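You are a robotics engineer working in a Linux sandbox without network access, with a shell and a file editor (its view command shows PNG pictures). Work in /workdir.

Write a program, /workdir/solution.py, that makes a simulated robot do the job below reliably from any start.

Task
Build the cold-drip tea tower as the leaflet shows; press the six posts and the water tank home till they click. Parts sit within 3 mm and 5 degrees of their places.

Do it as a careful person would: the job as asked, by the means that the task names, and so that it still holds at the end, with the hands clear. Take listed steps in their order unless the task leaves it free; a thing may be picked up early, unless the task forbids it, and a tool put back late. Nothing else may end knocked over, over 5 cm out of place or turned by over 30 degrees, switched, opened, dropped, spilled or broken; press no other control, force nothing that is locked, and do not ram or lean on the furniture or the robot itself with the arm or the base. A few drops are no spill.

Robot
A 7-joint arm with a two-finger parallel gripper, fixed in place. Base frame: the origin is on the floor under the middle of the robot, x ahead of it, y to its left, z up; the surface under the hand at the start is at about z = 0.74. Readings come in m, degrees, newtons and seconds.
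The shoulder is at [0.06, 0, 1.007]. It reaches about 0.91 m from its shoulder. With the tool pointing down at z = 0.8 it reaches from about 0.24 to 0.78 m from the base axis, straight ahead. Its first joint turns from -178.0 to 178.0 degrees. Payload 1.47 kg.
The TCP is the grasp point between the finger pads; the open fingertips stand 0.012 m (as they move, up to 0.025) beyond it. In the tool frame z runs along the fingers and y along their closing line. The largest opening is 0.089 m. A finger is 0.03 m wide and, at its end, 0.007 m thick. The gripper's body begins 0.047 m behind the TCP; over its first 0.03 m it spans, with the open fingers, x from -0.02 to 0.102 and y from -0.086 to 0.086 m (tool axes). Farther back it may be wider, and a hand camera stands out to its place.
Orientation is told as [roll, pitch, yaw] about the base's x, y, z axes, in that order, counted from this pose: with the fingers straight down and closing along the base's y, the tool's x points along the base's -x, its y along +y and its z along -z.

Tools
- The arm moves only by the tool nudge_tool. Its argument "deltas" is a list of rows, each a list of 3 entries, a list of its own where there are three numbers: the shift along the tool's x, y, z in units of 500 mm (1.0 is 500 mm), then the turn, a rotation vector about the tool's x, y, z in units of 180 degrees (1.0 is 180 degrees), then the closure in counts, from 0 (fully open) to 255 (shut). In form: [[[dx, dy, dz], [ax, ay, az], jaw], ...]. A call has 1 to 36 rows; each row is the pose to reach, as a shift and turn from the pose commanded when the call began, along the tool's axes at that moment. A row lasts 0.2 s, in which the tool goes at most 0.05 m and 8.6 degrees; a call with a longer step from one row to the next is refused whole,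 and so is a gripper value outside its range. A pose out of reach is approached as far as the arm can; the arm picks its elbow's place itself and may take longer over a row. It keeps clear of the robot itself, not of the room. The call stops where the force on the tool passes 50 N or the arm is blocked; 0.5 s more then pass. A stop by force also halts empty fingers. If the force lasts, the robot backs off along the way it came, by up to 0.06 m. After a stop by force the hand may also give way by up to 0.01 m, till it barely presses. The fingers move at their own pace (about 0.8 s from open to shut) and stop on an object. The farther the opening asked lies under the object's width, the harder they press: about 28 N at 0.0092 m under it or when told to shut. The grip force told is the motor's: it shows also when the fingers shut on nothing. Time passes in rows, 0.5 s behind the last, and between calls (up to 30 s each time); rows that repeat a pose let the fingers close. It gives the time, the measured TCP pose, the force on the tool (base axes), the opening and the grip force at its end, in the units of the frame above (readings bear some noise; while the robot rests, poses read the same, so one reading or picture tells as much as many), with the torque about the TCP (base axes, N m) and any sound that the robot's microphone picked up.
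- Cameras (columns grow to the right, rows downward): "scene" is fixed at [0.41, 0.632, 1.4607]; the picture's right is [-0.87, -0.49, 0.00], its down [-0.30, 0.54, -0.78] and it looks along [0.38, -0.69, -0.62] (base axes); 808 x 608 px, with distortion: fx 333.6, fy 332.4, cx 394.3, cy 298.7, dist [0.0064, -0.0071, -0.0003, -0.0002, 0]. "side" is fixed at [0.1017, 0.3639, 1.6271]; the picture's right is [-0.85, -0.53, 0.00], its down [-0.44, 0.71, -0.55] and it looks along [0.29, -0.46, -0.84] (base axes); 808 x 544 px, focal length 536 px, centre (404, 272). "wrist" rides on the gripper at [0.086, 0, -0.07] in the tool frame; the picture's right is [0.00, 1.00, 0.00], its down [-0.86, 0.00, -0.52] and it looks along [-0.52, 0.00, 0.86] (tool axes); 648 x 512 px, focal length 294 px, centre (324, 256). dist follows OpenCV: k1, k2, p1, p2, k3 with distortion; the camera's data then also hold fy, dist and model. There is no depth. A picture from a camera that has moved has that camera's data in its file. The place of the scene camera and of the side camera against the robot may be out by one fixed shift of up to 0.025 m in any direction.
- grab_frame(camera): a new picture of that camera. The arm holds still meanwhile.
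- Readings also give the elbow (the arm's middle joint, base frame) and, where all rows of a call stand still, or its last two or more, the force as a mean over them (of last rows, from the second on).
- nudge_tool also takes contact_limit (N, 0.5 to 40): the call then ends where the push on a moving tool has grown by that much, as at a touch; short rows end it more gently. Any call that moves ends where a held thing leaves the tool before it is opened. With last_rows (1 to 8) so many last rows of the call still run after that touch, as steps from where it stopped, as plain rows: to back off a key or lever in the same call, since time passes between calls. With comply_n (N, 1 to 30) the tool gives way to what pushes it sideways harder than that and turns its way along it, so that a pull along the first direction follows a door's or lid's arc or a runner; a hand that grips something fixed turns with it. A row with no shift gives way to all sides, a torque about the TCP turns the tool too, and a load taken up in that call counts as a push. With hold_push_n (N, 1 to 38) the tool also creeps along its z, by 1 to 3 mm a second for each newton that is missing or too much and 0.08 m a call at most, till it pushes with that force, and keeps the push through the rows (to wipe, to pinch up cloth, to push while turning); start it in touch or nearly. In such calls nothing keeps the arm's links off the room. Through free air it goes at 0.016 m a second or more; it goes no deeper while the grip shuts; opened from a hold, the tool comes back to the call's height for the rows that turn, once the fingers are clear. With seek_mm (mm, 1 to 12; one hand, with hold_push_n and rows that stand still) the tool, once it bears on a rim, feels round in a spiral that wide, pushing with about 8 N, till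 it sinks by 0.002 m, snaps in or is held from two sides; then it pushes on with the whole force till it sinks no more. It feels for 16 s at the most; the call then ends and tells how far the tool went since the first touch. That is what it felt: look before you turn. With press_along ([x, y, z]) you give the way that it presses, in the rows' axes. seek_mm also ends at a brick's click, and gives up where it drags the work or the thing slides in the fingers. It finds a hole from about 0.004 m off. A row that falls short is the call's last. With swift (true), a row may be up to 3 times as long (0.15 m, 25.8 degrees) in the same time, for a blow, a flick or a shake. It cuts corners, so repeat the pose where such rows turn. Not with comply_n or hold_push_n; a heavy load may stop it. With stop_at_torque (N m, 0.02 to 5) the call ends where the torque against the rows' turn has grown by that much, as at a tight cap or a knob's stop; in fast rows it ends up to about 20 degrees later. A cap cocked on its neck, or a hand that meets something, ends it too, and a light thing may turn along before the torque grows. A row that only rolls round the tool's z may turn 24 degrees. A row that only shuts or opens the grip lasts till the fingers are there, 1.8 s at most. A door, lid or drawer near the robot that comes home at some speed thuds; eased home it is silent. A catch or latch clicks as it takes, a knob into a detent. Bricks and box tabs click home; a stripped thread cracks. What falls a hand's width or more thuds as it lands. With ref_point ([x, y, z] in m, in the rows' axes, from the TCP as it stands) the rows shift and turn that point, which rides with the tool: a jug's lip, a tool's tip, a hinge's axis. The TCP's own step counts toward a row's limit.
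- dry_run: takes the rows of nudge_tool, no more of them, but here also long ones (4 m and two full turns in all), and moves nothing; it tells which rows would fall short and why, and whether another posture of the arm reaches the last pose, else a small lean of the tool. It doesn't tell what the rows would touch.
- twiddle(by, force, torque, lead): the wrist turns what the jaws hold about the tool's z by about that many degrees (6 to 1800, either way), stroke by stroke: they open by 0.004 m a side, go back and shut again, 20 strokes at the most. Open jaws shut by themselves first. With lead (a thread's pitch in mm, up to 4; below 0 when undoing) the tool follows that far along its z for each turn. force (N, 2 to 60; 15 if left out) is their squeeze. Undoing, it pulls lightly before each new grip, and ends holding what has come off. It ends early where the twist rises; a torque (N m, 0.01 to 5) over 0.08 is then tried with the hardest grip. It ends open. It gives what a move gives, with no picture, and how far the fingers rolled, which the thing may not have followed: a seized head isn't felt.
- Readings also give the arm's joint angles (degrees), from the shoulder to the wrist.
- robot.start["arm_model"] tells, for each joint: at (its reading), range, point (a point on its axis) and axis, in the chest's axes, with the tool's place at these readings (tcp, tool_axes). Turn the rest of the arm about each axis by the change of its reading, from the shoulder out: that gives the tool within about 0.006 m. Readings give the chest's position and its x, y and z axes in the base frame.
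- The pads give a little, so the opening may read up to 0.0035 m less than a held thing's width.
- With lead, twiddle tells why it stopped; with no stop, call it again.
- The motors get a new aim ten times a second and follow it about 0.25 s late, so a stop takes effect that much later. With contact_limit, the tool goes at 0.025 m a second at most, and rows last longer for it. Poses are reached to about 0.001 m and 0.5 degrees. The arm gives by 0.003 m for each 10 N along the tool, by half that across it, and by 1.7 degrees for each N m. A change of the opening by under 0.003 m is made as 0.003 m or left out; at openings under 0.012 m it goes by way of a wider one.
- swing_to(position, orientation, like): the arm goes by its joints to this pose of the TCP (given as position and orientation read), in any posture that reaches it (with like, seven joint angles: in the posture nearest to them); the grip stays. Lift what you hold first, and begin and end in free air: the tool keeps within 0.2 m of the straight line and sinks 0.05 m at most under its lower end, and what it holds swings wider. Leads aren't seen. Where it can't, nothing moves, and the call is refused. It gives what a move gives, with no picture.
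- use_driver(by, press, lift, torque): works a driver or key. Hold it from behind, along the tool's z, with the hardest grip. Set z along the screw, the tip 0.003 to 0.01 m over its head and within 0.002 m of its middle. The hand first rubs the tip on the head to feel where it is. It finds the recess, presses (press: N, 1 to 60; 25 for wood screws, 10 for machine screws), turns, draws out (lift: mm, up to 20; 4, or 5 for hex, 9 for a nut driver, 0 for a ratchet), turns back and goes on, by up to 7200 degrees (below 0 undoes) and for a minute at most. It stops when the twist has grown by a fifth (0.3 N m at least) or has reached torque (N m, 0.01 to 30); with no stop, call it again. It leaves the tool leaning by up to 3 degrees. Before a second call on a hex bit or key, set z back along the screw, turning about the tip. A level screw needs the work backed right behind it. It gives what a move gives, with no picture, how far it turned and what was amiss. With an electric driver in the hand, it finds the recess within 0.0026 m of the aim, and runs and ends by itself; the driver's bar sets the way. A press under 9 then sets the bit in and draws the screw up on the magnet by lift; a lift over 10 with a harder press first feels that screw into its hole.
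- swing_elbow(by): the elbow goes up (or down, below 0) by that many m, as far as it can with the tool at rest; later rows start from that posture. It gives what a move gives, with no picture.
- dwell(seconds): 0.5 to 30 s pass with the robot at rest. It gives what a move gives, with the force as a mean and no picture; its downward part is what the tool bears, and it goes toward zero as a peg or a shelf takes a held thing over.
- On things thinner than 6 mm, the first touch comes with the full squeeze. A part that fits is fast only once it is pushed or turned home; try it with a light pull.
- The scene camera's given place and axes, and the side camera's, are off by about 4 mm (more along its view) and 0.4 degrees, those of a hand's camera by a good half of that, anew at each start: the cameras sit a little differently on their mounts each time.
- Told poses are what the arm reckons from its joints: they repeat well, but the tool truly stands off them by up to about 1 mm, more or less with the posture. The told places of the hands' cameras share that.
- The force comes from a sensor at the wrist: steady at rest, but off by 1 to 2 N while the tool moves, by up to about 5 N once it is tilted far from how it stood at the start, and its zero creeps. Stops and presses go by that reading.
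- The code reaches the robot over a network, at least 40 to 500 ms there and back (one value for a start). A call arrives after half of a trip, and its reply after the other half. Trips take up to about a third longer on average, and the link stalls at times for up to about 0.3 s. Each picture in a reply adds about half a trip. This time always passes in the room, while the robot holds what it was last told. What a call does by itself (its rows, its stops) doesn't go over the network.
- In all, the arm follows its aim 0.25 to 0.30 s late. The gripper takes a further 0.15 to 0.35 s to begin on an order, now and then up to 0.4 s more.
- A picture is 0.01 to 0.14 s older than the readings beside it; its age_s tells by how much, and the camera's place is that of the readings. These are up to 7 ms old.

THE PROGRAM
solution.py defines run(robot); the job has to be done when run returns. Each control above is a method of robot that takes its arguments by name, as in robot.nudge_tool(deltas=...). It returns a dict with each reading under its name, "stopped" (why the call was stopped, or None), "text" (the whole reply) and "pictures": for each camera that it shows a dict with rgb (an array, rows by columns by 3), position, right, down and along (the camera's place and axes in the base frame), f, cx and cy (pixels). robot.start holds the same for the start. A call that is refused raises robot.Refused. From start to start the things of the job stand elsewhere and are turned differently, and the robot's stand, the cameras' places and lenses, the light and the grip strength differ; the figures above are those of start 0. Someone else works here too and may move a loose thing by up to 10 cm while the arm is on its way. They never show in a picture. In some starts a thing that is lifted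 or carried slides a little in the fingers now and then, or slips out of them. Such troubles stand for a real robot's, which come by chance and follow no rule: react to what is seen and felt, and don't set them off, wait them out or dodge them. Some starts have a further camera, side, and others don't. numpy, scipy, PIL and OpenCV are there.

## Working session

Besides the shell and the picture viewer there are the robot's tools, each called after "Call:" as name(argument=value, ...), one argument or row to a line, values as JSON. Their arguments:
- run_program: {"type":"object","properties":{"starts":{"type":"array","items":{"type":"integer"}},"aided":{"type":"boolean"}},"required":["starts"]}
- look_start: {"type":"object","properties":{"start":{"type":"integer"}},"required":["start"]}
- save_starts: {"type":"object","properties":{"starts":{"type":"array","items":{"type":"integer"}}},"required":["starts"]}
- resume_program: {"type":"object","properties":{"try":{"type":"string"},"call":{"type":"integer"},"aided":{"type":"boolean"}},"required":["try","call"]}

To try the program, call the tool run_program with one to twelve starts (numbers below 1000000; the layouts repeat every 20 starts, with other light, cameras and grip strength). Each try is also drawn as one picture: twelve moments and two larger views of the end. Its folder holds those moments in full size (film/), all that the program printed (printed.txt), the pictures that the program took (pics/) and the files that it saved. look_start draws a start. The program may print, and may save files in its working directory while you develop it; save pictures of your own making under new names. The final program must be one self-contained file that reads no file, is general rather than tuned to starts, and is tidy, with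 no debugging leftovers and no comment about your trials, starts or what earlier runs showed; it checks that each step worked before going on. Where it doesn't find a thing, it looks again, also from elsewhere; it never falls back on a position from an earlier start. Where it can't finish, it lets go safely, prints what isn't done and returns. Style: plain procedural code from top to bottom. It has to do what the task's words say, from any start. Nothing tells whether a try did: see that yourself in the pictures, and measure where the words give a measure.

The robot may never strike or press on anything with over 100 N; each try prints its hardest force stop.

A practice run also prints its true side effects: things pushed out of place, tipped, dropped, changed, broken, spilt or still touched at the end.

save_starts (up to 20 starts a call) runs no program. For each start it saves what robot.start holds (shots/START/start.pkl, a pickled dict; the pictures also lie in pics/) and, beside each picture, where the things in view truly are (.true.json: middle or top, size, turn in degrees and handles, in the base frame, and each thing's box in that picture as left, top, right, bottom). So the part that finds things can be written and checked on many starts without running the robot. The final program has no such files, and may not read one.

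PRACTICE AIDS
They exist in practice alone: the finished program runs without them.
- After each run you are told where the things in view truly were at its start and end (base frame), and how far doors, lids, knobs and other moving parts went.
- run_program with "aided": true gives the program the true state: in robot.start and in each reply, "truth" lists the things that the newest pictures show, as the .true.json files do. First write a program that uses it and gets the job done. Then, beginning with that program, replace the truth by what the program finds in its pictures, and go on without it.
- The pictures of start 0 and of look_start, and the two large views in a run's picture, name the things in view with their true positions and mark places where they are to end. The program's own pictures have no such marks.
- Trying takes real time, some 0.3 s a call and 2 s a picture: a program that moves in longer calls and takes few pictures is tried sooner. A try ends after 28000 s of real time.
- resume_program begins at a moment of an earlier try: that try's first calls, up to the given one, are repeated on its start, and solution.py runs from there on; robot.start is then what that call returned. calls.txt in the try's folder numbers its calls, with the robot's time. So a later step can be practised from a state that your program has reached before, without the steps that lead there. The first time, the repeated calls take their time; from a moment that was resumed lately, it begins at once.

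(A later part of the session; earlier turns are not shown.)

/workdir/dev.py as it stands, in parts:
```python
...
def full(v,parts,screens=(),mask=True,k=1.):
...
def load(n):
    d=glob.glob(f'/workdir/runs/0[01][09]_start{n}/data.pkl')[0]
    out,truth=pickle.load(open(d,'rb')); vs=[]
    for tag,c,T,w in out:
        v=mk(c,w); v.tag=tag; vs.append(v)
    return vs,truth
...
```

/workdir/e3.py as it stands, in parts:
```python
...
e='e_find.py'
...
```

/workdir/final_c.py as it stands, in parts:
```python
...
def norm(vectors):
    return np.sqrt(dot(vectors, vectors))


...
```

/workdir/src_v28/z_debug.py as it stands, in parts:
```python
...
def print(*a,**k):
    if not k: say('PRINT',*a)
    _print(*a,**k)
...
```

View /workdir/runs/038_start2016/film.png

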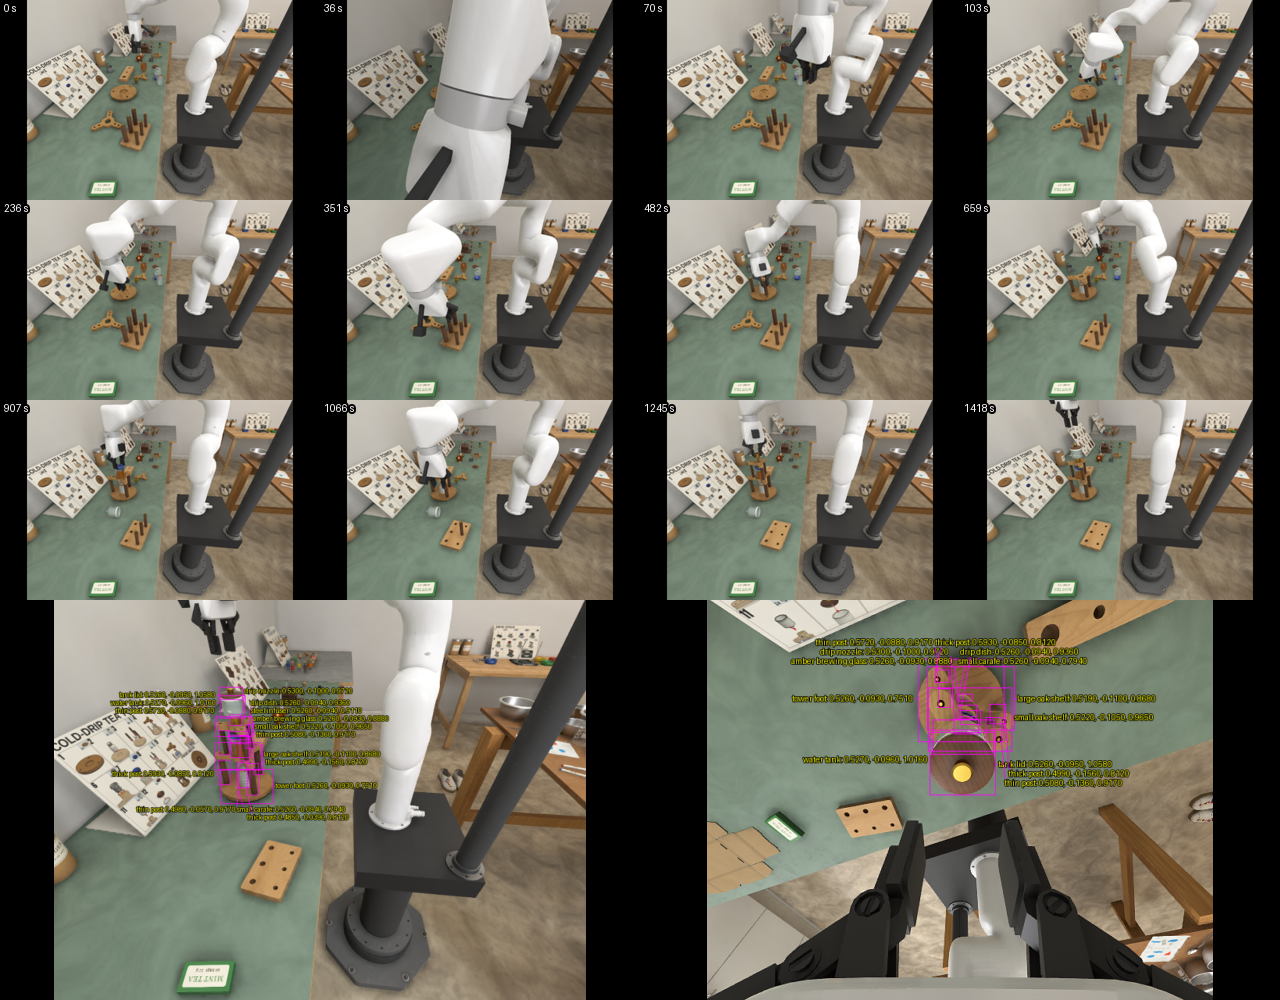

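```bash
cd /workdir; sed -n 1215,1398p solution.py
```

```text
    for start in starts:
        set_tower(pose((S.table - start[2, 3]) * UP) @ levelled(start, start[:3, 3]))
        fit = refine(tower(), views, foot.pose, (5, 5, 0.3, 0.01, 0.01, 4), spreads)
        fits.append((fit - 0.02 * bool(fits), foot.pose))
    fit, best = max(fits, key=lambda fit: fit[0])
    set_tower(best)
    return fit


def find_tower():
    """Finds the tower again after it has been moved; a part that has been knocked off it counts as loose again."""
    foot = S.parts[0]
    for _ in range(3):
        views = look_at(middle_of(foot), tower()[1:], 3, 330)
        guesses = search("foot", views, [], middle_of(foot), 130)[:2]
        fit_tower(views, [guess.pose for guess in (foot, *guesses)], (3, 2))
        fit_tower(views, foot.pose @ spin(np.arange(0.0, 360, 8)), (4, 2))
        if fit_tower(views, [foot.pose], (3, 2, 1.4, 1)) > 0.42:
            break
    else:
        raise Trouble("the tower cannot be made out")
    for part in tower()[1:]:
        copy = make_part(part.kind, part.pose)
        fit = refine([copy], views, part.pose, np.repeat([0.7, 0.01], 3), (2, 1), others_than(part))
        if 0 < fit < 0.3 and not part.step.clicks:
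            part.place, part.step, part.score = None, None, 0.0
            raise Trouble(f"the {part.kind} has come off the tower")


def take_stock():
    """Maps the bench, and finds all parts that are not known or no longer where they were."""
    set_jaw(14)
    views = survey()
    learn_green(views)
    map_clutter(views, tower())
    if S.parts:
        find_tower()
    else:
        find_foot(views)
    for part in others_than(*tower()):
        rate(part, views, others_than(part))
    S.parts = [part for part in S.parts if part.place is not None or is_good(part) and credit(part) == part.score]
    wanted = list(SEARCH_ORDER)
    for part in S.parts[1:]:
        wanted.remove(part.kind)
    for kind in wanted:
        S.parts += filter(None, [find(kind, views)])
    map_clutter(views, S.parts)
    S.in_doubt = False


def likely_slides(view, edges, pads, swings):
    """The slides and turns between the pads that bring edges onto those in the view, and how likely each is as such."""
    slides, turns = np.mgrid[-18:19, :1, -20:17].reshape(3, -1).T, np.arange(-40.0, 41, 2)
    changes = pads @ pose(slides) @ pitch(turns)[:, None] @ inv(pads)
    sideways = np.abs(slides[:, 0]) + np.abs(turns)[:, None]
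    odds = 1.08 + (0.007 if S.jarred else 0.018) * (sideways + 0.3 * np.abs(slides[:, 2]))
    odds += 0 if swings else np.minimum(0.08 * sideways, 0.22)
    image, layers = edge_likeness(view, 1), layers_of(view, edges[:, 0], edges[:, 0] + edges[:, 1])
    scores = odds ** -0.4
    for row, some in zip(scores, changes):
        columns, rows = np.int32(project(view, apply(some, edges[:, 0]))[0].T + 0.5)
        row *= image[layers[:, None], rows.clip(0, image.shape[1] - 1), columns.clip(0, image.shape[2] - 1)].mean(0)
    scores *= scores == ndimage.maximum_filter(scores.reshape(len(turns), 37, 37), 3).reshape(scores.shape)
    best = np.unravel_index(np.argsort(-scores, None)[:12], scores.shape)
    return zip(changes[best], 1 / odds[best])


def fit_in_fingers(part, view):
    """Moves a held part to where the view shows it between the pads, and tells how well it fits there.

    A part that hangs straight, and has not been jarred on a rim, has little cause to move but down.
    """
    start, swings = part.pose, part.kind in SHELVES or tilt_of(S.origin) > 10 or S.jarred
    pads = view.tool @ pose((fingertip(S.width) - 8) * UP) @ pitch(bearing(view.tool[2, [2, 0]]))
    play = (0.3, 0.3, 0.3, 0.1, 0.3, 0.1) if swings else (0.15, 0.3, 0.7, 0.1, 0.1, 0.1)
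    edges, fits = visible_edges(view, [part], tower()), []
    if len(edges) < 20:
        return 0.4
    for change, chance in [(np.eye(4), 1), *likely_slides(view, edges[:120], pads, swings)]:
        part.pose = change @ start
        fit = refine([part], [view], pads, play, (3, 2, 1.4, 1), tower())
        shown = len(visible_edges(view, [part], tower())) / len(edges)
        fits.append((fit * chance * min(1, shown / 0.85) ** 0.5, fit, part.pose))
    _, fit, part.pose = max(fits, key=lambda fit: fit[0])
    return fit


def check_grip(view):
    """Updates how the held part sits in the fingers, and tells whether that could be made out."""
    part = S.held
    part.pose = view.tool @ S.grip
    reverse = make_part(part.kind, part.pose @ end_for_end(part.shape))
    fit = fit_in_fingers(part, view)
    if part.kind in ("amber glass", "infuser") and 30 < tilt_of(S.origin) < 150:
        other = fit_in_fingers(reverse, view)
        if other * ends_match(reverse, [view], tower()) > 1.15 * fit * ends_match(part, [view], tower()):
            fit, part.pose = other, reverse.pose
    if part.kind == "nozzle" and abs(bearing(eye_in(part.pose, view))) < 40:  # its knob faces the camera
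        refine([part], [view], part.pose, ONLY_TURN)
    S.grip = inv(view.tool) @ part.pose
    return fit > (0.27 if part.kind in CLEAR else 0.35)


def check_tower(view, step, loose):
    """Updates the tower's pose from a view, going by what takes the step's part; tells whether it is in place."""
    foot, before = S.parts[0], S.parts[0].pose
    fit = refine(tower(), [view], foot.pose, (2, 2, 0.2, 0.01, 0.01, 1), (5, 3, 2, 1.4, 1), [loose])
    if fit < 0.35:
        set_tower(before)
        return False
    bases = [part for part in tower() if part.kind == step.base]
    screens = [part for part in tower() if part.kind != step.base] + [loose]
    turn = 0.01 if step.base not in (*HOLES, "thick post", "thin post") else 0.3
    refine(bases, [view], foot.pose, (0.5, 0.5, 0.1, 0.01, 0.01, turn), (2, 1.4, 1), screens)
    moved = bases[0].pose @ inv(bases[0].place)
    set_tower(pose((S.table - moved[2, 3]) * UP) @ levelled(moved, moved[:3, 3]))
    return True


def towards_axis(view, loose):
    """A shift towards the foot's axis, within the play of a joint, so that the plays do not add up."""
    lower = [part for part in tower() if part.kind in ("foot", "thick post")]
    copies = [make_part(part.kind, part.pose) for part in lower]
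    screens = [part for part in tower() if part.kind not in ("foot", "thick post")] + [loose]
    fit = refine(copies, [view], lower[0].pose, (1.5, 1.5, 0.01, 0.01, 0.01, 0.3), (2, 1.4, 1, 0.7), screens)
    off = (copies[0].pose - lower[0].pose)[:3, 3]
    return unit(off) * min(norm(off), 0.8) * (fit > 0.45)


# ---------------------------------------------------------------- planning grasps

# Where the fingers can take a part, the best place first:
# its width there, the height, and how far the fingertips reach past that point.
GRIPS = {
    "carafe": [(53, 38, 10), (53, 36, 5)],
    "thick post": [(21, 90, 14), (21, 70, 5), (21, 35, 5), (7, 116, 4), (12, 2.5, 4)],
    "thin post": [(15, 78, 14), (15, 64, 4), (15, 30, 4), (7, 100, 3), (9, 2.5, 3)],
    "large shelf": [(28, 8, 5), (28, 13, 5), (28, 3, 5)],
    "small shelf": [(28, 8, 5), (28, 13, 5)],
    "amber glass": [(52, 57, 12), (52, 62, 6), (52, 35, 6)],
    "infuser": [(54, 42, 5), (54, 45, 3), (45, 15, 8)],
    "dish": [(54, 13, 4), (54, 16, 3), (54, 8.5, 4)],
    "nozzle": [(30, 35, 9), (30, 38, 5), (30, 27, 5), (14, 12, 4)],
    "tank": [(58, 47, 16), (58, 58, 10)],
    "lid": [(17.5, 22, 7), (17.5, 25, 4), (59, 9, 5)],
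}
ARM_GRIPS = {"large shelf": 50, "small shelf": 44}  # how far out a shelf's arm is held
# How a part may be put aside, as a tilt and a turn about its axis. From a slant it tips over by itself,
# which serves to right a part that lies upside down.
LEANS = {kind: [(0, 0), (90, 0)] for kind in GRIPS}
LEANS.update({kind: [(0, 0), (-35, 0), (-55, 0), (-75, 0)] for kind in (*SHELVES, "dish", "lid")})
LEANS.update({kind: [(90, 0)] for kind in ("thick post", "thin post", "tank")})
LEANS.update(nozzle=[(90, 70), (90, -70), (120, 180)])
GAPS, GAP_COSTS = (22, 10, 5), (0, 1.5, 5)  # by how much the open hand is wider than the part
ALL_ROUND = spin(np.arange(0.0, 360, 15))
THREE_WAYS = spin(np.array([0.0, 120, 240]))


def grasps_of(kind):
    """Tool poses in a part's frame from which the hand can close on it, the part's widths there, and their costs."""
    turns = ALL_ROUND[::12] if kind in SHELVES else ALL_ROUND if kind == "nozzle" else ALL_ROUND[:1]
    choices = [(rank, side, width, pose((ARM_GRIPS.get(kind, 0), 0, height)) @ turn @ pitch(tilt) @ HAND_DOWN
                @ pose((side, 0, depth - fingertip(width))))
               for rank, (width, height, depth) in enumerate(GRIPS[kind]) for side in ((0, -10, 10) if rank else (0,))
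               for turn in turns for tilt in range(-165, 181, 15)]
    ranks, sides, widths, grasps = map(np.array, zip(*choices))
    slant = angle_between((grasps @ WRIST_CAMERA)[:, :3, 3], UP)  # seen end-on, a slide in the fingers hardly shows
    costs = ranks ** 2 + np.abs(sides) / 4 + (180 - tilt_of(grasps)) / 30 + np.maximum(0, 36 - slant) / 8
    for gap, back in ((2, 0), (GAPS[1], 10), (GAPS[1], 25)):
        balls = hand_balls(widths + gap)
        clearances = SHAPES[kind].distance(apply(grasps @ pose(-back * UP), balls[..., :3])) - balls[..., 3]
        costs += BLOCKED * (clearances.min(1) < 0)
    if kind == "nozzle":  # its knob had best face the camera, and be clear of the fingers
        costs += 3 * grasps[:, 0, 1] ** 2 + 0.5 * (grasps[:, 0, 0] < 0)
    return grasps[costs < BLOCKED], widths[costs < BLOCKED], costs[costs < BLOCKED]


def same_poses(kind):
    """Turns that leave a part looking the same."""
    return THREE_WAYS if kind in SHELVES else ALL_ROUND[:1] if kind == "nozzle" else ALL_ROUND


def access(tools, widths, parts, lift):
```

```bash
cd /workdir; wc -l runs/038_start2016/calls.txt; sed -n 790,929p runs/038_start2016/calls.txt | cut -c1-230; ls; ls runs/038_start2016/pics | tail -30
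```

```text
929 runs/038_start2016/calls.txt
790 1228.3 s nudge_tool
791 1229.1 s nudge_tool
792 1230.8 s nudge_tool
793 1232.2 s nudge_tool
794 1233.4 s nudge_tool
795 1236.7 s nudge_tool
796 1241.3 s nudge_tool
797 1242.4 s dwell
798 1242.5 s grab_frame
799 1244.7 s nudge_tool
800 1245.5 s nudge_tool
801 1246.3 s nudge_tool
802 1247.2 s nudge_tool
803 1248.0 s nudge_tool
804 1249.0 s dwell
805 1249.1 s grab_frame
806 1250.6 s nudge_tool
807 1251.4 s nudge_tool
808 1252.2 s nudge_tool
809 1253.0 s nudge_tool
810 1254.3 s nudge_tool
811 1255.6 s nudge_tool
812 1257.2 s nudge_tool
813 1258.0 s nudge_tool
814 1259.7 s nudge_tool
815 1261.1 s nudge_tool
816 1262.7 s nudge_tool
817 1264.3 s nudge_tool
818 1266.3 s swing_to
819 1267.4 s dwell
820 1267.5 s grab_frame
821 1270.5 s swing_to
822 1271.6 s dwell
823 1271.7 s grab_frame
824 1275.0 s swing_to
825 1277.0 s swing_to
826 1278.0 s dwell
827 1278.1 s grab_frame
828 1280.7 s swing_to
829 1281.8 s dwell
830 1281.9 s grab_frame
831 1287.1 s nudge_tool
832 1289.2 s swing_to
833 1291.0 s swing_to
834 1292.4 s swing_to
835 1293.5 s dwell
836 1293.6 s grab_frame
837 1295.7 s nudge_tool
838 1297.3 s nudge_tool
839 1298.9 s nudge_tool
840 1299.8 s nudge_tool
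841 1300.6 s nudge_tool
842 1301.4 s nudge_tool
843 1302.2 s nudge_tool
844 1303.9 s nudge_tool
845 1305.3 s nudge_tool
846 1306.5 s nudge_tool
847 1308.8 s nudge_tool
848 1310.4 s swing_to
849 1312.8 s swing_to
850 1315.8 s nudge_tool
851 1317.7 s swing_to
852 1318.8 s dwell
853 1318.9 s grab_frame
854 1321.5 s nudge_tool
855 1322.3 s nudge_tool
856 1323.1 s nudge_tool
857 1324.0 s nudge_tool
858 1324.8 s nudge_tool
859 1325.9 s dwell
860 1325.9 s grab_frame
861 1327.6 s nudge_tool
862 1328.6 s nudge_tool
863 1329.4 s nudge_tool
864 1330.2 s nudge_tool
865 1331.4 s nudge_tool
866 1332.7 s nudge_tool
867 1334.1 s nudge_tool
868 1334.9 s nudge_tool
869 1336.6 s nudge_tool
870 1338.5 s nudge_tool
871 1340.3 s nudge_tool
872 1342.1 s nudge_tool
873 1343.7 s nudge_tool
874 1345.4 s nudge_tool
875 1346.4 s dwell
876 1346.5 s grab_frame
877 1348.5 s swing_to
878 1349.9 s swing_to
879 1352.1 s swing_to
880 1353.4 s swing_to
881 1354.5 s dwell
882 1354.6 s grab_frame
883 1357.5 s swing_to
884 1358.6 s dwell
885 1358.7 s grab_frame
886 1363.5 s nudge_tool
887 1365.5 s swing_to
888 1366.5 s dwell
889 1366.6 s grab_frame
890 1368.7 s nudge_tool
891 1370.5 s nudge_tool
892 1372.2 s nudge_tool
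893 1373.0 s nudge_tool
894 1373.8 s nudge_tool
895 1374.6 s nudge_tool
896 1375.5 s nudge_tool
897 1377.1 s nudge_tool
898 1378.5 s nudge_tool
899 1379.7 s nudge_tool
900 1381.5 s nudge_tool
901 1385.3 s nudge_tool
902 1388.4 s nudge_tool
903 1389.4 s swing_to
904 1392.0 s nudge_tool
905 1393.0 s swing_to
906 1394.1 s dwell
907 1394.2 s grab_frame
908 1396.4 s nudge_tool
909 1397.2 s nudge_tool
910 1398.1 s nudge_tool
911 1398.9 s nudge_tool
912 1399.7 s nudge_tool
913 1400.8 s dwell
914 1400.9 s grab_frame
915 1402.3 s nudge_tool
916 1403.2 s nudge_tool
917 1404.0 s nudge_tool
918 1404.8 s nudge_tool
919 1406.0 s nudge_tool
920 1407.2 s nudge_tool
921 1408.3 s nudge_tool
922 1409.1 s nudge_tool
923 1410.3 s nudge_tool
924 1411.8 s nudge_tool
925 1413.4 s nudge_tool
926 1415.0 s nudge_tool
927 1416.1 s dwell
928 1416.2 s grab_frame
929 1417.7 s nudge_tool
a.py
a2.py
a3.py
a4.py
a5.py
a6.py
base.py
build.sh
cal4.pkl
cg0.pkl
cg1.pkl
col.pkl
crops.py
dev.py
drops.txt
e1.py
e2.py
e3.py
e4.py
e5.py
ed.py
exp_assemble0.py
exp_body.py
final_a.py
final_b.py
final_c.py
found20.pkl
found21.pkl
found22.pkl
found23.pkl
found24.pkl
found25.pkl
found26.pkl
found27.pkl
found28.pkl
found29.pkl
found30.pkl
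found31.pkl
found32.pkl
found33.pkl
found34.pkl
found35.pkl
found36.pkl
found37.pkl
found38.pkl
found39.pkl
g.py
geo.py
gt.pkl
hand.pkl
hand.py
hand2.pkl
hand3.pkl
hand3.py
lean.pkl
m1.py
m2.py
m3.py
main.py
meas.py
mont.py
o1.txt
o2.txt
p4.pkl
pics
pm.py
resume.txt
runs
seat.pkl
shots
show.py
solution.py
src
src_v18
src_v19
src_v20
src_v21
src_v22
src_v23
src_v24
src_v25
src_v26
src_v27
src_v28
start0
t1.py
t2.py
t3.py
t4.py
t5.py
t6.py
t7.py
t8.py
tab.py
u1.py
u10.py
u11.py
u12.py
u13.py
u14.py
u15.py
u16.py
u17.py
u18.py
u19.py
u2.py
u20.py
u21.py
u22.py
u23.py
u24.py
u25.py
u26.py
u27.py
u28.py
u29.py
u3.py
u30.py
u31.py
u32.py
u33.py
u34.py
u35.py
u36.py
u37.py
u38.py
u39.py
u4.py
u40.py
u41.py
u42.py
u43.py
u44.py
u45.py
u46.py
u47.py
u48.py
u49.py
u5.py
u50.py
u51.py
u52.py
u53.py
u54.py
u55.py
u56.py
u57.py
u58.py
u59.py
u6.py
u60.py
u61.py
u62.py
u63.py
u64.py
u65.py
u66.py
u67.py
u68.py
u69.py
u7.py
u70.py
u71.py
u72.py
u73.py
u74.py
u8.py
u9.py
v
857_wrist.json
857_wrist.png
872_wrist.json
872_wrist.png
875_wrist.json
875_wrist.png
879_wrist.json
879_wrist.png
882_wrist.json
882_wrist.png
888_wrist.json
888_wrist.png
906_wrist.json
906_wrist.png
913_wrist.json
913_wrist.png
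929_wrist.json
929_wrist.png
935_wrist.json
935_wrist.png
938_wrist.json
938_wrist.png
942_wrist.json
942_wrist.png
961_wrist.json
961_wrist.png
968_wrist.json
968_wrist.png
982_wrist.json
982_wrist.png
```

```bash
cd /workdir; cat src/z_debug.py; ls runs | tail -60; ls runs/033* | head -40
```

```text
import pickle, time, sys, traceback, os
LOG=[]; OUT=None; T0=time.time()
np.set_printoptions(precision=1,suppress=True,linewidth=200)
def say(*a): print('%4.0f'%(time.time()-T0),*a,file=OUT,flush=True)
def state(): return [(p.kind,p.pose,p.place) for p in S.parts]
def dump(): pickle.dump((LOG,[(p.kind,p.pose) for p in S.parts],S.mount_error,S.table),open('log.pkl','wb'))
CALLS=[0]; TRUTH={}
class Spy:
    def __init__(s,r): s.r=r; s.Refused=r.Refused; s.start=r.start
    def __getattr__(s,n):
        def f(**k):
            try: r=getattr(s.r,n)(**k)
            except s.Refused as e: say('   REFUSED',n,str(e)[:150],S.q.round(),np.round(k.get('like',0)),np.round(k.get('position',0),2)*1000); raise
            CALLS[0]+=1; S.last=r if 'force' in r else S.last
            if r.get('stopped') or r.get('heard'): say('   #%d'%CALLS[0],n,'stop:',str(r.get('stopped'))[:110],'| heard',r.get('heard'),'F',r.get('force'),'w',r.get('opening'),'at',np.round(r.get('position'),3)*1000,np.round(r.get('joint angles')) if 'asked' not in str(r.get('stopped')) else '')
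            return r
        return f
def snap():
    note(S.robot.dwell(seconds=0.5)); r=S.robot.grab_frame(camera="wrist"); c=r["pictures"]["wrist"]
    v=make_view(c,S.opening); v.n=len(LOG)
    LOG.append(({k:x for k,x in c.items() if k!='rgb'},cv2.imencode('.png',c['rgb'])[1],S.opening,state(),(S.held.kind,S.grip) if S.held else None,r.get('truth')))
    tr=r.get('truth') or []
    if isinstance(tr,dict): tr=tr.get('things',[])
    TRUTH['now']=tr
    for t in tr:
        if 'post' in t['name'] or 'centre' not in t: continue
        c=1000*np.array(t['centre']); o=TRUTH.get(t['name'])
        if o is not None and norm(o-c)>6 and c[2]<800 and not (S.held and S.held.kind==NAMES.get(t['name'])): say('   TRUTH moved',t['name'],o,c)
        TRUTH[t['name']]=c
    return v
NAMES={'tower foot':'foot','small carafe':'carafe','large oak shelf':'large shelf','amber brewing glass':'amber glass','steel infuser':'infuser','drip dish':'dish','small oak shelf':'small shelf','drip nozzle':'nozzle','tank lid':'lid','thick post':'thick post','thin post':'thin post','water tank':'tank'}
def err(p):
    ts=[t for t in TRUTH.get('now',[]) if NAMES.get(t['name'])==p.kind]
    if not ts: return ''
    e=p.shape.edges[:,0]; c=apply(p.pose,((e.min(0)+e.max(0))/2)[None])[0]
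    t=min(ts,key=lambda t:norm(1000*np.array(t['centre'])-c))
    return 'ERR %s tilt %.0f/%s'%(c-1000*np.array(t['centre']),tilt_of(p.pose),t.get('tilt'))
def wrap(name,after,before=lambda *a,**k:None):
    f=globals()[name]
    def g(*a,**k):
        b=before(*a,**k); r=f(*a,**k); after(b,r,*a,**k); return r
    globals()[name]=g
FITS=[]
wrap('refine',lambda b,r,*a,**k:FITS.append(r))
def six(T): return np.r_[T[:3,3],turn_of(T)]
wrap('inspect',lambda b,r,p,*a:say('inspect %s %.2f->%.2f moved %.1f tilt %.0f'%(p.kind,b[0],p.score,norm(b[1]-middle_of(p)),tilt_of(p.pose)),middle_of(p).round(),[x.n for x in r],err(p)),lambda p,*a:(p.score,middle_of(p)))
wrap('plan',lambda b,r,p,*a,**k:say('plan %s cost %.1f tilt %.0f open %.0f'%(p.kind,r.cost,180-tilt_of(r.grasp),r.opening),r.posture.round(),'' if r.rest is None else ('REST',r.rest[0][:3,3],tilt_of(r.rest[0]))))
wrap('take',lambda b,r,p,w,v:say(' took: v%d fit %.2f/%.2f shift'%(len(LOG)-1,FITS[-1],FITS[-2]),S.origin[:3,3]-w.start[:3,3],'w %.1f'%S.opening))
wrap('check_grip',lambda b,r,v:say(' grip v%d fits'%v.n,np.array(FITS[b[1]:b[1]+5])*10,'change',(S.grip[:3,3]-b[0][:3,3]),turn_of(S.grip@inv(b[0])),err(S.held)),lambda v:(S.grip,len(FITS)))
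wrap('check_tower',lambda b,r,v,*a:say(' tower v%d'%v.n,r,'fits %.2f %.2f'%(FITS[-2],FITS[-1]),'change',S.parts[0].pose[:2,3]-b[:2,3],'%.2f'%turn_of(S.parts[0].pose@inv(b))[2],err(S.parts[0])),lambda *a:S.parts[0].pose)
wrap('approach',lambda b,r,T,way,st,*a:say('  approach',np.array(st),r,'off',S.tool[:3,3]-T[:3,3],'%.1f'%norm(turn_of(inv(T)@S.tool)),'F',S.last['force']))
wrap('push',lambda b,r,f,**k:say('  push',f,k,'moved',S.tool[:3,3]-b,'F',S.last['force'],[l for l in S.last['text'].split('\n') if 'mm' in l or 'felt' in l or 'sank' in l] if k else ''),lambda *a,**k:S.tool[:3,3])
wrap('check_seat',lambda b,r,p,st,g,v:say(' seat',bool(r[0]),bool(r[1]),'fits %.2f %.2f'%(FITS[b],max(FITS[b+1:])),six(inv(g)@p.pose),err(p)),lambda *a:len(FITS))
wrap('carry_to',lambda b,r,q:np.abs(S.q-q).max()>5 and say('  carried, off',(S.q-q).round()))
wrap('swing',lambda b,r,q,*a:S.held and say('  swung',b.round(),q.round()),lambda *a:S.q)
wrap('towards_axis',lambda b,r,*a:say(' to axis fit %.2f'%FITS[-1],r))
wrap('press_top',lambda *a:say(' pressed top'))
wrap('find_tower',lambda b,r:say(' find_tower',six(inv(b)@S.parts[0].pose)),lambda:S.parts[0].pose)
wrap('take_stock',lambda b,r:(say('stock table %.1f'%S.table,six(S.mount_error),' '.join('%s %.2f'%(p.kind[:5],p.score) for p in S.parts)),dump()))
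wrap('give_up_grip',lambda *a:0,lambda:say('SLIP',S.held.kind,'at',middle_of(S.held),'low %.0f'%(surface_of(S.held)[:,2].min()-S.table),'from',S.origin[:3,3],'foot',S.parts[0].pose[:2,3]))
def keep(step):
    say('== %s (call %d)'%(step.kind,CALLS[0]))
    pickle.dump(dict(parts=state(),mount_error=S.mount_error,table=S.table,green=S.green,clutter=np.float16(S.clutter),spots=S.spots,room=S.room,jaw=S.jaw),open('state%d.pkl'%CALLS[0],'wb'))
wrap('work_on',lambda *a:dump(),keep)
_run=run
_print=print
def print(*a,**k):
    if not k: say('PRINT',*a)
    _print(*a,**k)
def run(robot):
    global OUT,take_stock,steps_left
    OUT=open('log.txt','w'); S.last=robot.start
    if robot.start['clock']>1:
        d=pickle.load(open(open('/workdir/resume.txt').read().strip(),'rb')); stock=take_stock
        def take_stock():
            global take_stock
            take_stock=stock
            for k,T,pl in d.pop('parts'): S.parts.append(make_part(k,T)); S.parts[-1].place=pl; S.parts[-1].score=.5
            for p in tower()[1:]: p.step=min((s for s in STEPS if s.kind==p.kind),key=lambda s:norm(s.place[:3,3]-p.place[:3,3]))
            S.__dict__.update(d); S.clutter=np.float32(S.clutter); S.in_doubt=False
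        built=sum(p[2] is not None for p in d['parts'])-1; left=steps_left
        def steps_left(): return left() if S.parts else STEPS[built:]
    try: _run(Spy(robot))
    except Exception: say(traceback.format_exc()); raise
    finally: dump()
    _print('real time %.0f'%(time.time()-T0))
023_start139
023_start141
023_start142
024_start144
024_start146
024_start149
024_start151
024_start156
024_start159
025_start149
026_start1000
026_start1004
026_start1006
026_start1010
026_start1013
026_start1018
027_start1018
028_start160
028_start164
028_start165
028_start170
028_start173
028_start178
029_start161
029_start162
029_start163
029_start166
029_start167
029_start168
030_start169
030_start171
030_start172
030_start174
030_start175
030_start176
034_start2001
034_start2002
034_start2003
034_start2017
034_start2019
034_start629
035_start2004
035_start2005
035_start2006
035_start2007
035_start2008
035_start2010
036_start178
037_start2009
037_start2011
037_start2012
037_start2018
037_start2024
037_start2030
038_start2013
038_start2014
038_start2015
038_start2016
038_start2020
038_start2026ls: cannot access 'runs/033*': No such file or directory
```

```bash
cd /workdir; sed -n 760,1010p solution.py
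```

```text
    marked = ndimage.uniform_filter((marked > 0.3) * 1.0, 16)[5::10, 5::10] > 0.01
    bench = ndimage.uniform_filter(top_view(views, "bench", spots, 0), 34)[5::10, 5::10] > 0.1
    tiles = spots[5::10, 5::10]
    top = max((surface_of(part)[:, 2].max() - S.table for part in tower()), default=0) * aloft(centre)
    upper = [tiles[over_foot(tiles, 80)] + level * UP for level in np.arange(120, top + 1, 24)]
    tiles = np.vstack([tiles[marked & bench], tiles[over_foot(tiles) & (kind != "foot")] + 22 * UP, *upper])
    poses = attitudes(kind, any_way)
    shifts = np.mgrid[-28:32:4, -28:32:4, :17:8].reshape(3, -1).T
    guesses = []
    for tile in tiles[norm((tiles - centre)[:, :2]) < radius]:
        chosen = best_views(views, tile + 30 * UP, 30, 4)
        scores = colour_scores(kind, pose(tile) @ poses, shifts, chosen) if chosen else np.zeros(1)
        if scores.max() > 0.15:
            scores = np.sqrt(scores * edge_scores(kind, pose(tile) @ poses, shifts, chosen)) - 0.002 * shifts[:, 2]
            peaks = ndimage.maximum_filter(scores.reshape(-1, 15, 15, 3), (1, 9, 9, 5))
            scores *= scores == peaks.reshape(scores.shape)
            for best in {scores[0].argmax(), *np.argsort(-scores, None)[:8 if radius == REACH else 40]}:
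                turn, shift = divmod(best, len(shifts))
                guesses.append((scores[turn, shift], pose(tile + shifts[shift]) @ poses[turn]))
    return [T for _, T in sorted(guesses, key=lambda guess: -guess[0])]


def search(kind, views, known, centre, radius, any_way=False):
    """The likeliest poses of a kind of part within a radius of a point, as scored parts, the best first."""
    tried, found = [], []
    for guess in guess_poses(kind, views, centre, radius, any_way):
        part = make_part(kind, guess)
        beside = [angle_between(axis, guess[:3, 2]) for middle, axis in tried if norm(middle - middle_of(part)) < 25]
        if len(beside) >= (5 if radius == REACH else 12) or min(beside, default=90) < 10 or overlaps(part, known, 0.35):
            continue
        tried.append((middle_of(part), guess[:3, 2]))
        if rate(part, views, known) > 0.1 and not overlaps(part, known):
            found.append(part)
        if len(tried) >= (30 if "post" in kind else 16):
            break
    for part in sorted(found, key=lambda part: -part.score)[:3 * (kind in TWO_ENDED)]:
        reverse = make_part(kind, part.pose @ end_for_end(part.shape))
        if rate(reverse, views, known) > part.score and not overlaps(reverse, known):
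            found.append(reverse)
    for part in found:  # among the tower's many edges, more is asked
        part.score *= 1 - 0.12 * aloft(middle_of(part))
    return sorted(found, key=lambda part: -part.score)


# ---------------------------------------------------------------- free space

CELL, LEVELS = 8, 42
MAST = np.array([-100.0, 190.0])  # the upright of the robot's own stand
BLOCKED = 100  # costs from here on mean that something would be touched


def map_clutter(views, parts):
    """Maps what else stands on the bench: space is free where the bench or one of the parts shows behind it."""
    spots = bench_spots(S.shoulder, 2 * (REACH + 100) // CELL, CELL)
    heights = np.full(spots.shape[:2], LEVELS)
    bare = np.minimum(*(distance_to(parts, spots + height * UP, 20.0) for height in (8, 28))) < 14
    for view in views:
        free = cv2.erode(np.uint8(likeness(view, "bench") > 100), np.ones((3, 3)))
        bare |= pick_pixels(free, project(view, spots)[0]) > 0
        for part in parts:
            pixels, depths = project(view, surface_of(part))
            for pixel, depth in zip(pixels[depths > 100].astype(int).tolist(), depths[depths > 100]):
                cv2.circle(free, pixel, int(5 * view.focal / depth + 2), 1, -1)
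        free *= view.open
        for level in range(LEVELS):
            left = heights > level
            clear = pick_pixels(free, project(view, spots[left] + level * CELL * UP)[0])
            heights[left] = np.where(clear, level, heights[left])
    heights = ndimage.grey_opening(np.maximum(heights, 2 * ~bare), 2)
    bench = ndimage.binary_opening(heights == 0, iterations=3)
    middle = len(heights) / 2
    on_the_way = [middle + share * (np.indices(heights.shape) - middle) for share in np.arange(0.2, 1, 0.04)]
    beyond_edge = np.any([bench[tuple(cells.astype(int))] for cells in on_the_way], 0)
    solid = np.arange(LEVELS + 10) < (heights * beyond_edge)[..., None]
    S.clutter = CELL * (ndimage.distance_transform_edt(~solid) - ndimage.distance_transform_edt(solid) - 0.5)
    S.spots, S.room = spots, CELL * ndimage.distance_transform_edt(heights == 0)


def clutter_distance(points):
    """How far points are from the clutter. Till that is mapped, it is taken to stand everywhere."""
    if S.clutter is None:
        return points[..., 2] - S.table - 220
    cells = np.clip(np.round((points - S.spots[0, 0]) / CELL).astype(int), 0, np.array(S.clutter.shape) - 1)
    return S.clutter[cells[..., 0], cells[..., 1], cells[..., 2]]


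def crowding(points, radii, parts):
    """Cost of sets of balls for coming near the bench, the robot's stand, the clutter, past bumps and the parts."""
    def gap_cost(distances):
        gap = np.clip((distances - radii).min(-1), 0, 30)
        return (6 - gap / 5) / (gap + 2) + BLOCKED * (gap < 0.5)

    column = norm(points[..., :2] - S.shoulder[:2]) - 75 + 10 * np.maximum(0, points[..., 2] - S.shoulder[2] - 100)
    cost = gap_cost(np.minimum(column, norm(points[..., :2] - MAST) - 50))
    cost += np.interp((points[..., 2] - radii).min(-1) - S.table, (0.4, 0.5, 3), (BLOCKED, 6, 0))
    cost += np.minimum(15 - (clutter_distance(points) - radii).min(-1), 60).clip(0) ** 2 / 60
    for bumps in S.bumps:
        cost += 25 * ((bumps.query(points, distance_upper_bound=np.max(radii) + 1)[0] - radii).min(-1) < 1)
    for part in parts:
        cost += gap_cost(distance_to([part], points, np.max(radii) + 30.0))
    return cost


def arm_cost(q, parts):
    """Cost of postures for how near the forearm and the wrist come to things."""
    _, pivots, axes = forward(q)
    elbow, wrist, flange = pivots[..., 3, :], pivots[..., 5, :], pivots[..., 6, :]
    points = [elbow, wrist, (wrist + flange) / 2] + [wrist - back * axes[..., 4, :] for back in (70, 140, 210, 280)]
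    return crowding(np.stack(points, -2), np.array([70, 60, 55, 52, 52, 52, 55]), parts)


def hand_cost(tools, opening, parts, margin=0, held=None):
    """Cost of tool poses for how near the hand, and a held part, come to things."""
    balls = hand_balls(opening)
    if held:
        balls = np.vstack([balls, np.insert(apply(S.grip, held.shape.faces[:200, 0]), 3, 1, axis=1)])
    return crowding(apply(tools, balls[..., :3]), balls[..., 3] + margin, parts)


def others_than(*some):
    return [part for part in S.parts if not any(part is one for one in some)]


def sight_cost(tools, point, parts):
    """1 for each tool pose from which the parts hide a point from the hand's camera, else 0."""
    rays = unit((tools @ WRIST_CAMERA)[:, None, :3, 3] - point)
    screens = [part for part in parts if part.kind not in CLEAR]
    return 1.0 * (distance_to(screens, point + np.arange(8, 200, 4)[:, None] * rays).min(1) < 1)


# ---------------------------------------------------------------- moving and looking

BACK = 55  # from how far the hand comes in


def note(reply):
    """Keeps the readings of a reply, and notices when the held part is gone."""
    S.tool = pose(1000 * np.array(reply["position"]))
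    S.tool[:3, :3] = Rotation.from_euler("xyz", reply["orientation"], degrees=True).as_matrix() @ HAND_DOWN[:3, :3]
    S.q = np.array(reply["joint angles"])
    S.opening = 1000 * reply["opening"]
    S.clicked |= "snap" in str(reply.get("heard"))
    if S.held:
        S.held.pose = S.tool @ S.grip
        if S.opening < max(S.width - 7, S.width / 2):
            give_up_grip()
    return reply


def give_up_grip():
    """The held part has slipped out: draws the hand back, and expects the part where it would have fallen."""
    part = S.held
    part.score = 0.0
    let_go(S.width + 10)
    if norm((part.pose - S.origin)[:2, 3]) < 10:
        part.pose = S.origin
    elif norm((part.pose - S.parts[0].pose)[:2, 3]) > 100:
        part.pose = pose((S.table - surface_of(part)[:, 2].min()) * UP) @ part.pose
    raise Trouble(f"the {part.kind} slipped out of the fingers")


def follow(changes, **options):
    """Takes the tool through poses, told from where it is now; tells why it was stopped, if it was."""
    rows = [[(change[:3, 3] / 500).tolist(), (turn_of(change) / 180).tolist(), S.jaw] for change in changes]
    return note(S.robot.nudge_tool(deltas=rows, **options))["stopped"]


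def shares_of(change, step, rest=0):
    """How far a change of pose has got in each row, at no more than step per row and with rows of rest at the end."""
    count = int(np.clip(np.ceil(max(norm(change[:3, 3]) / step, norm(turn_of(change)) / 5)), 1, 36 - rest))
    return np.minimum(np.arange(1, count + rest + 1) / count, 1)[:, None]


def move(target, step=30.0, rest=0, **options):
    """Moves the tool in a straight line."""
    change = inv(S.tool) @ target
    shares = shares_of(change, step, rest)
    return follow(pose(shares * change[:3, 3], shares * turn_of(change)), **options)


def set_jaw(opening):
    S.jaw = int(np.clip(255 * (1 - opening / FULL_OPENING), 0, 255))
    move(S.tool, rest=1)


def let_go(opening):
    """Opens the hand and draws it back."""
    S.held = None
    set_jaw(opening)
    move(S.tool @ pose(-BACK * UP), step=12)


def push(force, **options):
    """Pushes straight down with a force."""
    way = (-UP @ S.tool[:3, :3]).tolist()
    return move(S.tool, rest=5, hold_push_n=force, press_along=way, **options)


def settle(target):
    """Corrects what the arm fell short of the target."""
    for _ in range(4):
        off = inv(S.tool) @ target
        if norm(off[:3, 3]) < 0.35 and norm(turn_of(off)) < 0.25:
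            break
        move(S.tool @ pose(0.7 * off[:3, 3], 0.7 * turn_of(off)))


def approach(target, way, stages, limit=6):
    """Feels its way to the target from the given distances along a direction; tells whether it touched something."""
    for distance in stages:
        stage = pose(distance * way) @ target
        if move(stage, step=max(1.5, norm(stage[:3, 3] - S.tool[:3, 3]) / 5), contact_limit=limit):
            return True
    return False


def swing(q, halvings=3):
    """Moves the joints straight to q, in shorter swings where a long one is refused."""
    target = forward(q)[0]
    angles = Rotation.from_matrix((target @ HAND_DOWN)[:3, :3]).as_euler("xyz", degrees=True)
    try:
        reply = S.robot.swing_to(position=(target[:3, 3] / 1000).tolist(), orientation=angles.tolist(), like=q.tolist())
    except S.robot.Refused:
        if not halvings:
            raise
        swing((S.q + q) / 2, halvings - 1)
        return swing(q, halvings - 1)
    if note(reply)["stopped"]:
        raise Trouble("the arm was stopped on its way")


def carry_to(q):
    """Like swing, but at a gentle pace, unless the wrist gets too straight for that."""
    postures = S.q + shares_of(inv(S.tool) @ forward(q)[0], 20) * (q - S.q)
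    if np.abs(postures[:, 5]).min() > 15:
        with suppress(S.robot.Refused):
            if follow(inv(S.tool) @ forward(postures)[0]):
                raise Trouble("the arm was stopped on its way")
            if np.abs(S.q - q).max() < 8:
                return
    swing(q)


def split(corners, step):
    """Postures along a path through the joint space, about step degrees apart."""
    postures = []
    for start, end in zip(corners, corners[1:]):
        count = int(np.ceil(np.abs((end - start) / (1, 1, 1, 1, 1.5, 1.5, 3)).max() / step))
        postures += list(np.linspace(start, end, count + 1)[1:])
    return np.array(postures or corners[-1:])
```

```bash
cd /workdir; cat > w1.py <<'E'
import pickle,glob,numpy as np
np.set_printoptions(precision=1,suppress=True,linewidth=220)
for d in sorted(glob.glob('runs/0[23]*/log.pkl')):
    if d<'runs/023': continue
    try: LOG=pickle.load(open(d,'rb'))[0]
    except Exception as e: continue
    def tr(e):
        t=e[5] or []
        if isinstance(t,dict): t=t.get('things',[])
        return t
    if not tr(LOG[-1]): continue
    def off(e,name,r=0,a=0):
        T={t['name']:t for t in tr(e)}
        if name not in T or 'tower foot' not in T: return np.full(2,np.nan)
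        t=T[name]; c=1000*np.array(t['centre'][:2])-1000*np.array(T['tower foot']['centre'][:2])
        return c
    held=[i for i,e in enumerate(LOG) if e[4] and e[4][0]=='tank']
    if not held: continue
    b=LOG[held[-1]]; a=LOG[-1]
    print(d[5:-8].ljust(14),'tank',off(a,'water tank'),'%.1f'%np.linalg.norm(off(a,'water tank')),'lid %.1f'%np.linalg.norm(off(a,'tank lid')),'dish %.1f'%np.linalg.norm(off(a,'drip dish')),'nozzle moved',off(a,'drip nozzle')-off(b,'drip nozzle'),'small moved',off(a,'small oak shelf')-off(b,'small oak shelf'),'large moved',off(a,'large oak shelf')-off(b,'large oak shelf'))
print(tr(LOG[-1])[:3])
E
python w1.py
```

```text
023_start135   tank [0. 1.] 1.0 lid 1.0 dish 2.0 nozzle moved [-1.  0.] small moved [0. 1.] large moved [0. 0.]
023_start137   tank [0. 0.] 0.0 lid 0.0 dish 1.4 nozzle moved [-1.  0.] small moved [0. 0.] large moved [0. 0.]
023_start138   tank [1. 0.] 1.0 lid 0.0 dish 1.0 nozzle moved [0. 0.] small moved [1. 1.] large moved [0. 1.]
023_start139   tank [ 0. -1.] 1.0 lid 0.0 dish 1.4 nozzle moved [ 0. -1.] small moved [0. 0.] large moved [0. 0.]
023_start141   tank [ 1. -2.] 2.2 lid 2.0 dish 2.2 nozzle moved [ 0. -1.] small moved [0. 0.] large moved [0. 0.]
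023_start142   tank [ 0. -2.] 2.0 lid 1.4 dish 1.0 nozzle moved [ 0. -1.] small moved [0. 0.] large moved [0. 0.]
024_start144   tank [1. 2.] 2.2 lid 1.4 dish 0.0 nozzle moved [0. 0.] small moved [0. 0.] large moved [0. 1.]
024_start149   tank [ -99. -184.] 208.9 lid 168.3 dish 1.0 nozzle moved [0. 0.] small moved [0. 0.] large moved [0. 0.]
024_start159   tank [ 1. -2.] 2.2 lid 1.4 dish 0.0 nozzle moved [ 0. -1.] small moved [-1.  0.] large moved [0. 0.]
025_start149   tank [-1. -1.] 1.4 lid 1.0 dish 1.0 nozzle moved [ 0. -2.] small moved [ 0. -2.] large moved [1. 0.]
028_start160   tank [0. 1.] 1.0 lid 0.0 dish 0.0 nozzle moved [-1.  0.] small moved [0. 0.] large moved [1. 0.]
028_start164   tank [ 0. -2.] 2.0 lid 1.4 dish 1.4 nozzle moved [0. 0.] small moved [0. 0.] large moved [0. 0.]
028_start165   tank [1. 2.] 2.2 lid 2.2 dish 2.0 nozzle moved [ 1. -1.] small moved [0. 1.] large moved [0. 0.]
028_start170   tank [ 1. -2.] 2.2 lid 1.0 dish 1.0 nozzle moved [1. 0.] small moved [1. 1.] large moved [0. 0.]
028_start173   tank [2. 0.] 2.0 lid 1.0 dish 0.0 nozzle moved [1. 0.] small moved [0. 0.] large moved [0. 0.]
028_start178   tank [-1. -1.] 1.4 lid 1.0 dish 0.0 nozzle moved [-1.  0.] small moved [0. 0.] large moved [0. 0.]
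029_start161   tank [1. 0.] 1.0 lid 1.0 dish 1.0 nozzle moved [0. 1.] small moved [0. 0.] large moved [0. 0.]
029_start162   tank [ 2. -1.] 2.2 lid 1.4 dish 1.0 nozzle moved [1. 0.] small moved [1. 0.] large moved [1. 0.]
029_start163   tank [-1.  1.] 1.4 lid 1.0 dish 0.0 nozzle moved [-1.  0.] small moved [0. 0.] large moved [1. 0.]
029_start167   tank [-1. -1.] 1.4 lid 1.4 dish 1.4 nozzle moved [0. 0.] small moved [0. 0.] large moved [1. 0.]
029_start168   tank [ 0. -1.] 1.0 lid 0.0 dish 1.4 nozzle moved [0. 0.] small moved [0. 0.] large moved [0. 0.]
030_start169   tank [ 0. -1.] 1.0 lid 1.0 dish 1.0 nozzle moved [0. 0.] small moved [ 0. -1.] large moved [ 0. -1.]
030_start171   tank [-1.  1.] 1.4 lid 1.4 dish 1.4 nozzle moved [-1.  0.] small moved [-1.  0.] large moved [0. 0.]
030_start172   tank [1. 0.] 1.0 lid 0.0 dish 1.4 nozzle moved [1. 1.] small moved [ 0. -1.] large moved [0. 0.]
030_start174   tank [3. 0.] 3.0 lid 2.0 dish 1.4 nozzle moved [1. 0.] small moved [0. 0.] large moved [0. 0.]
030_start175   tank [-2.  0.] 2.0 lid 2.0 dish 1.4 nozzle moved [0. 1.] small moved [-1.  0.] large moved [0. 0.]
030_start176   tank [ 1. -1.] 1.4 lid 1.0 dish 0.0 nozzle moved [ 0. -1.] small moved [ 1. -1.] large moved [0. 0.]
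036_start178   tank [0. 0.] 0.0 lid 1.0 dish 0.0 nozzle moved [0. 0.] small moved [0. 1.] large moved [0. 0.]
[{'name': 'tower foot', 'centre': [0.413, 0.418, 0.751], 'size': [0.172, 0.172, 0.022], 'yaw': 59.0, 'tilt': 0, 'foot_top_z': [0.74, 0.762]}, {'name': 'small carafe', 'centre': [0.414, 0.418, 0.794], 'size': [0.053, 0.053, 0.078], 'yaw': -137.0, 'tilt': 0, 'foot_top_z': [0.755, 0.833]}, {'name': 'large oak shelf', 'centre': [0.428, 0.426, 0.868], 'size': [0.149, 0.133, 0.015], 'yaw': -61.0, 'tilt': 0, 'foot_top_z': [0.86, 0.875]}]
```

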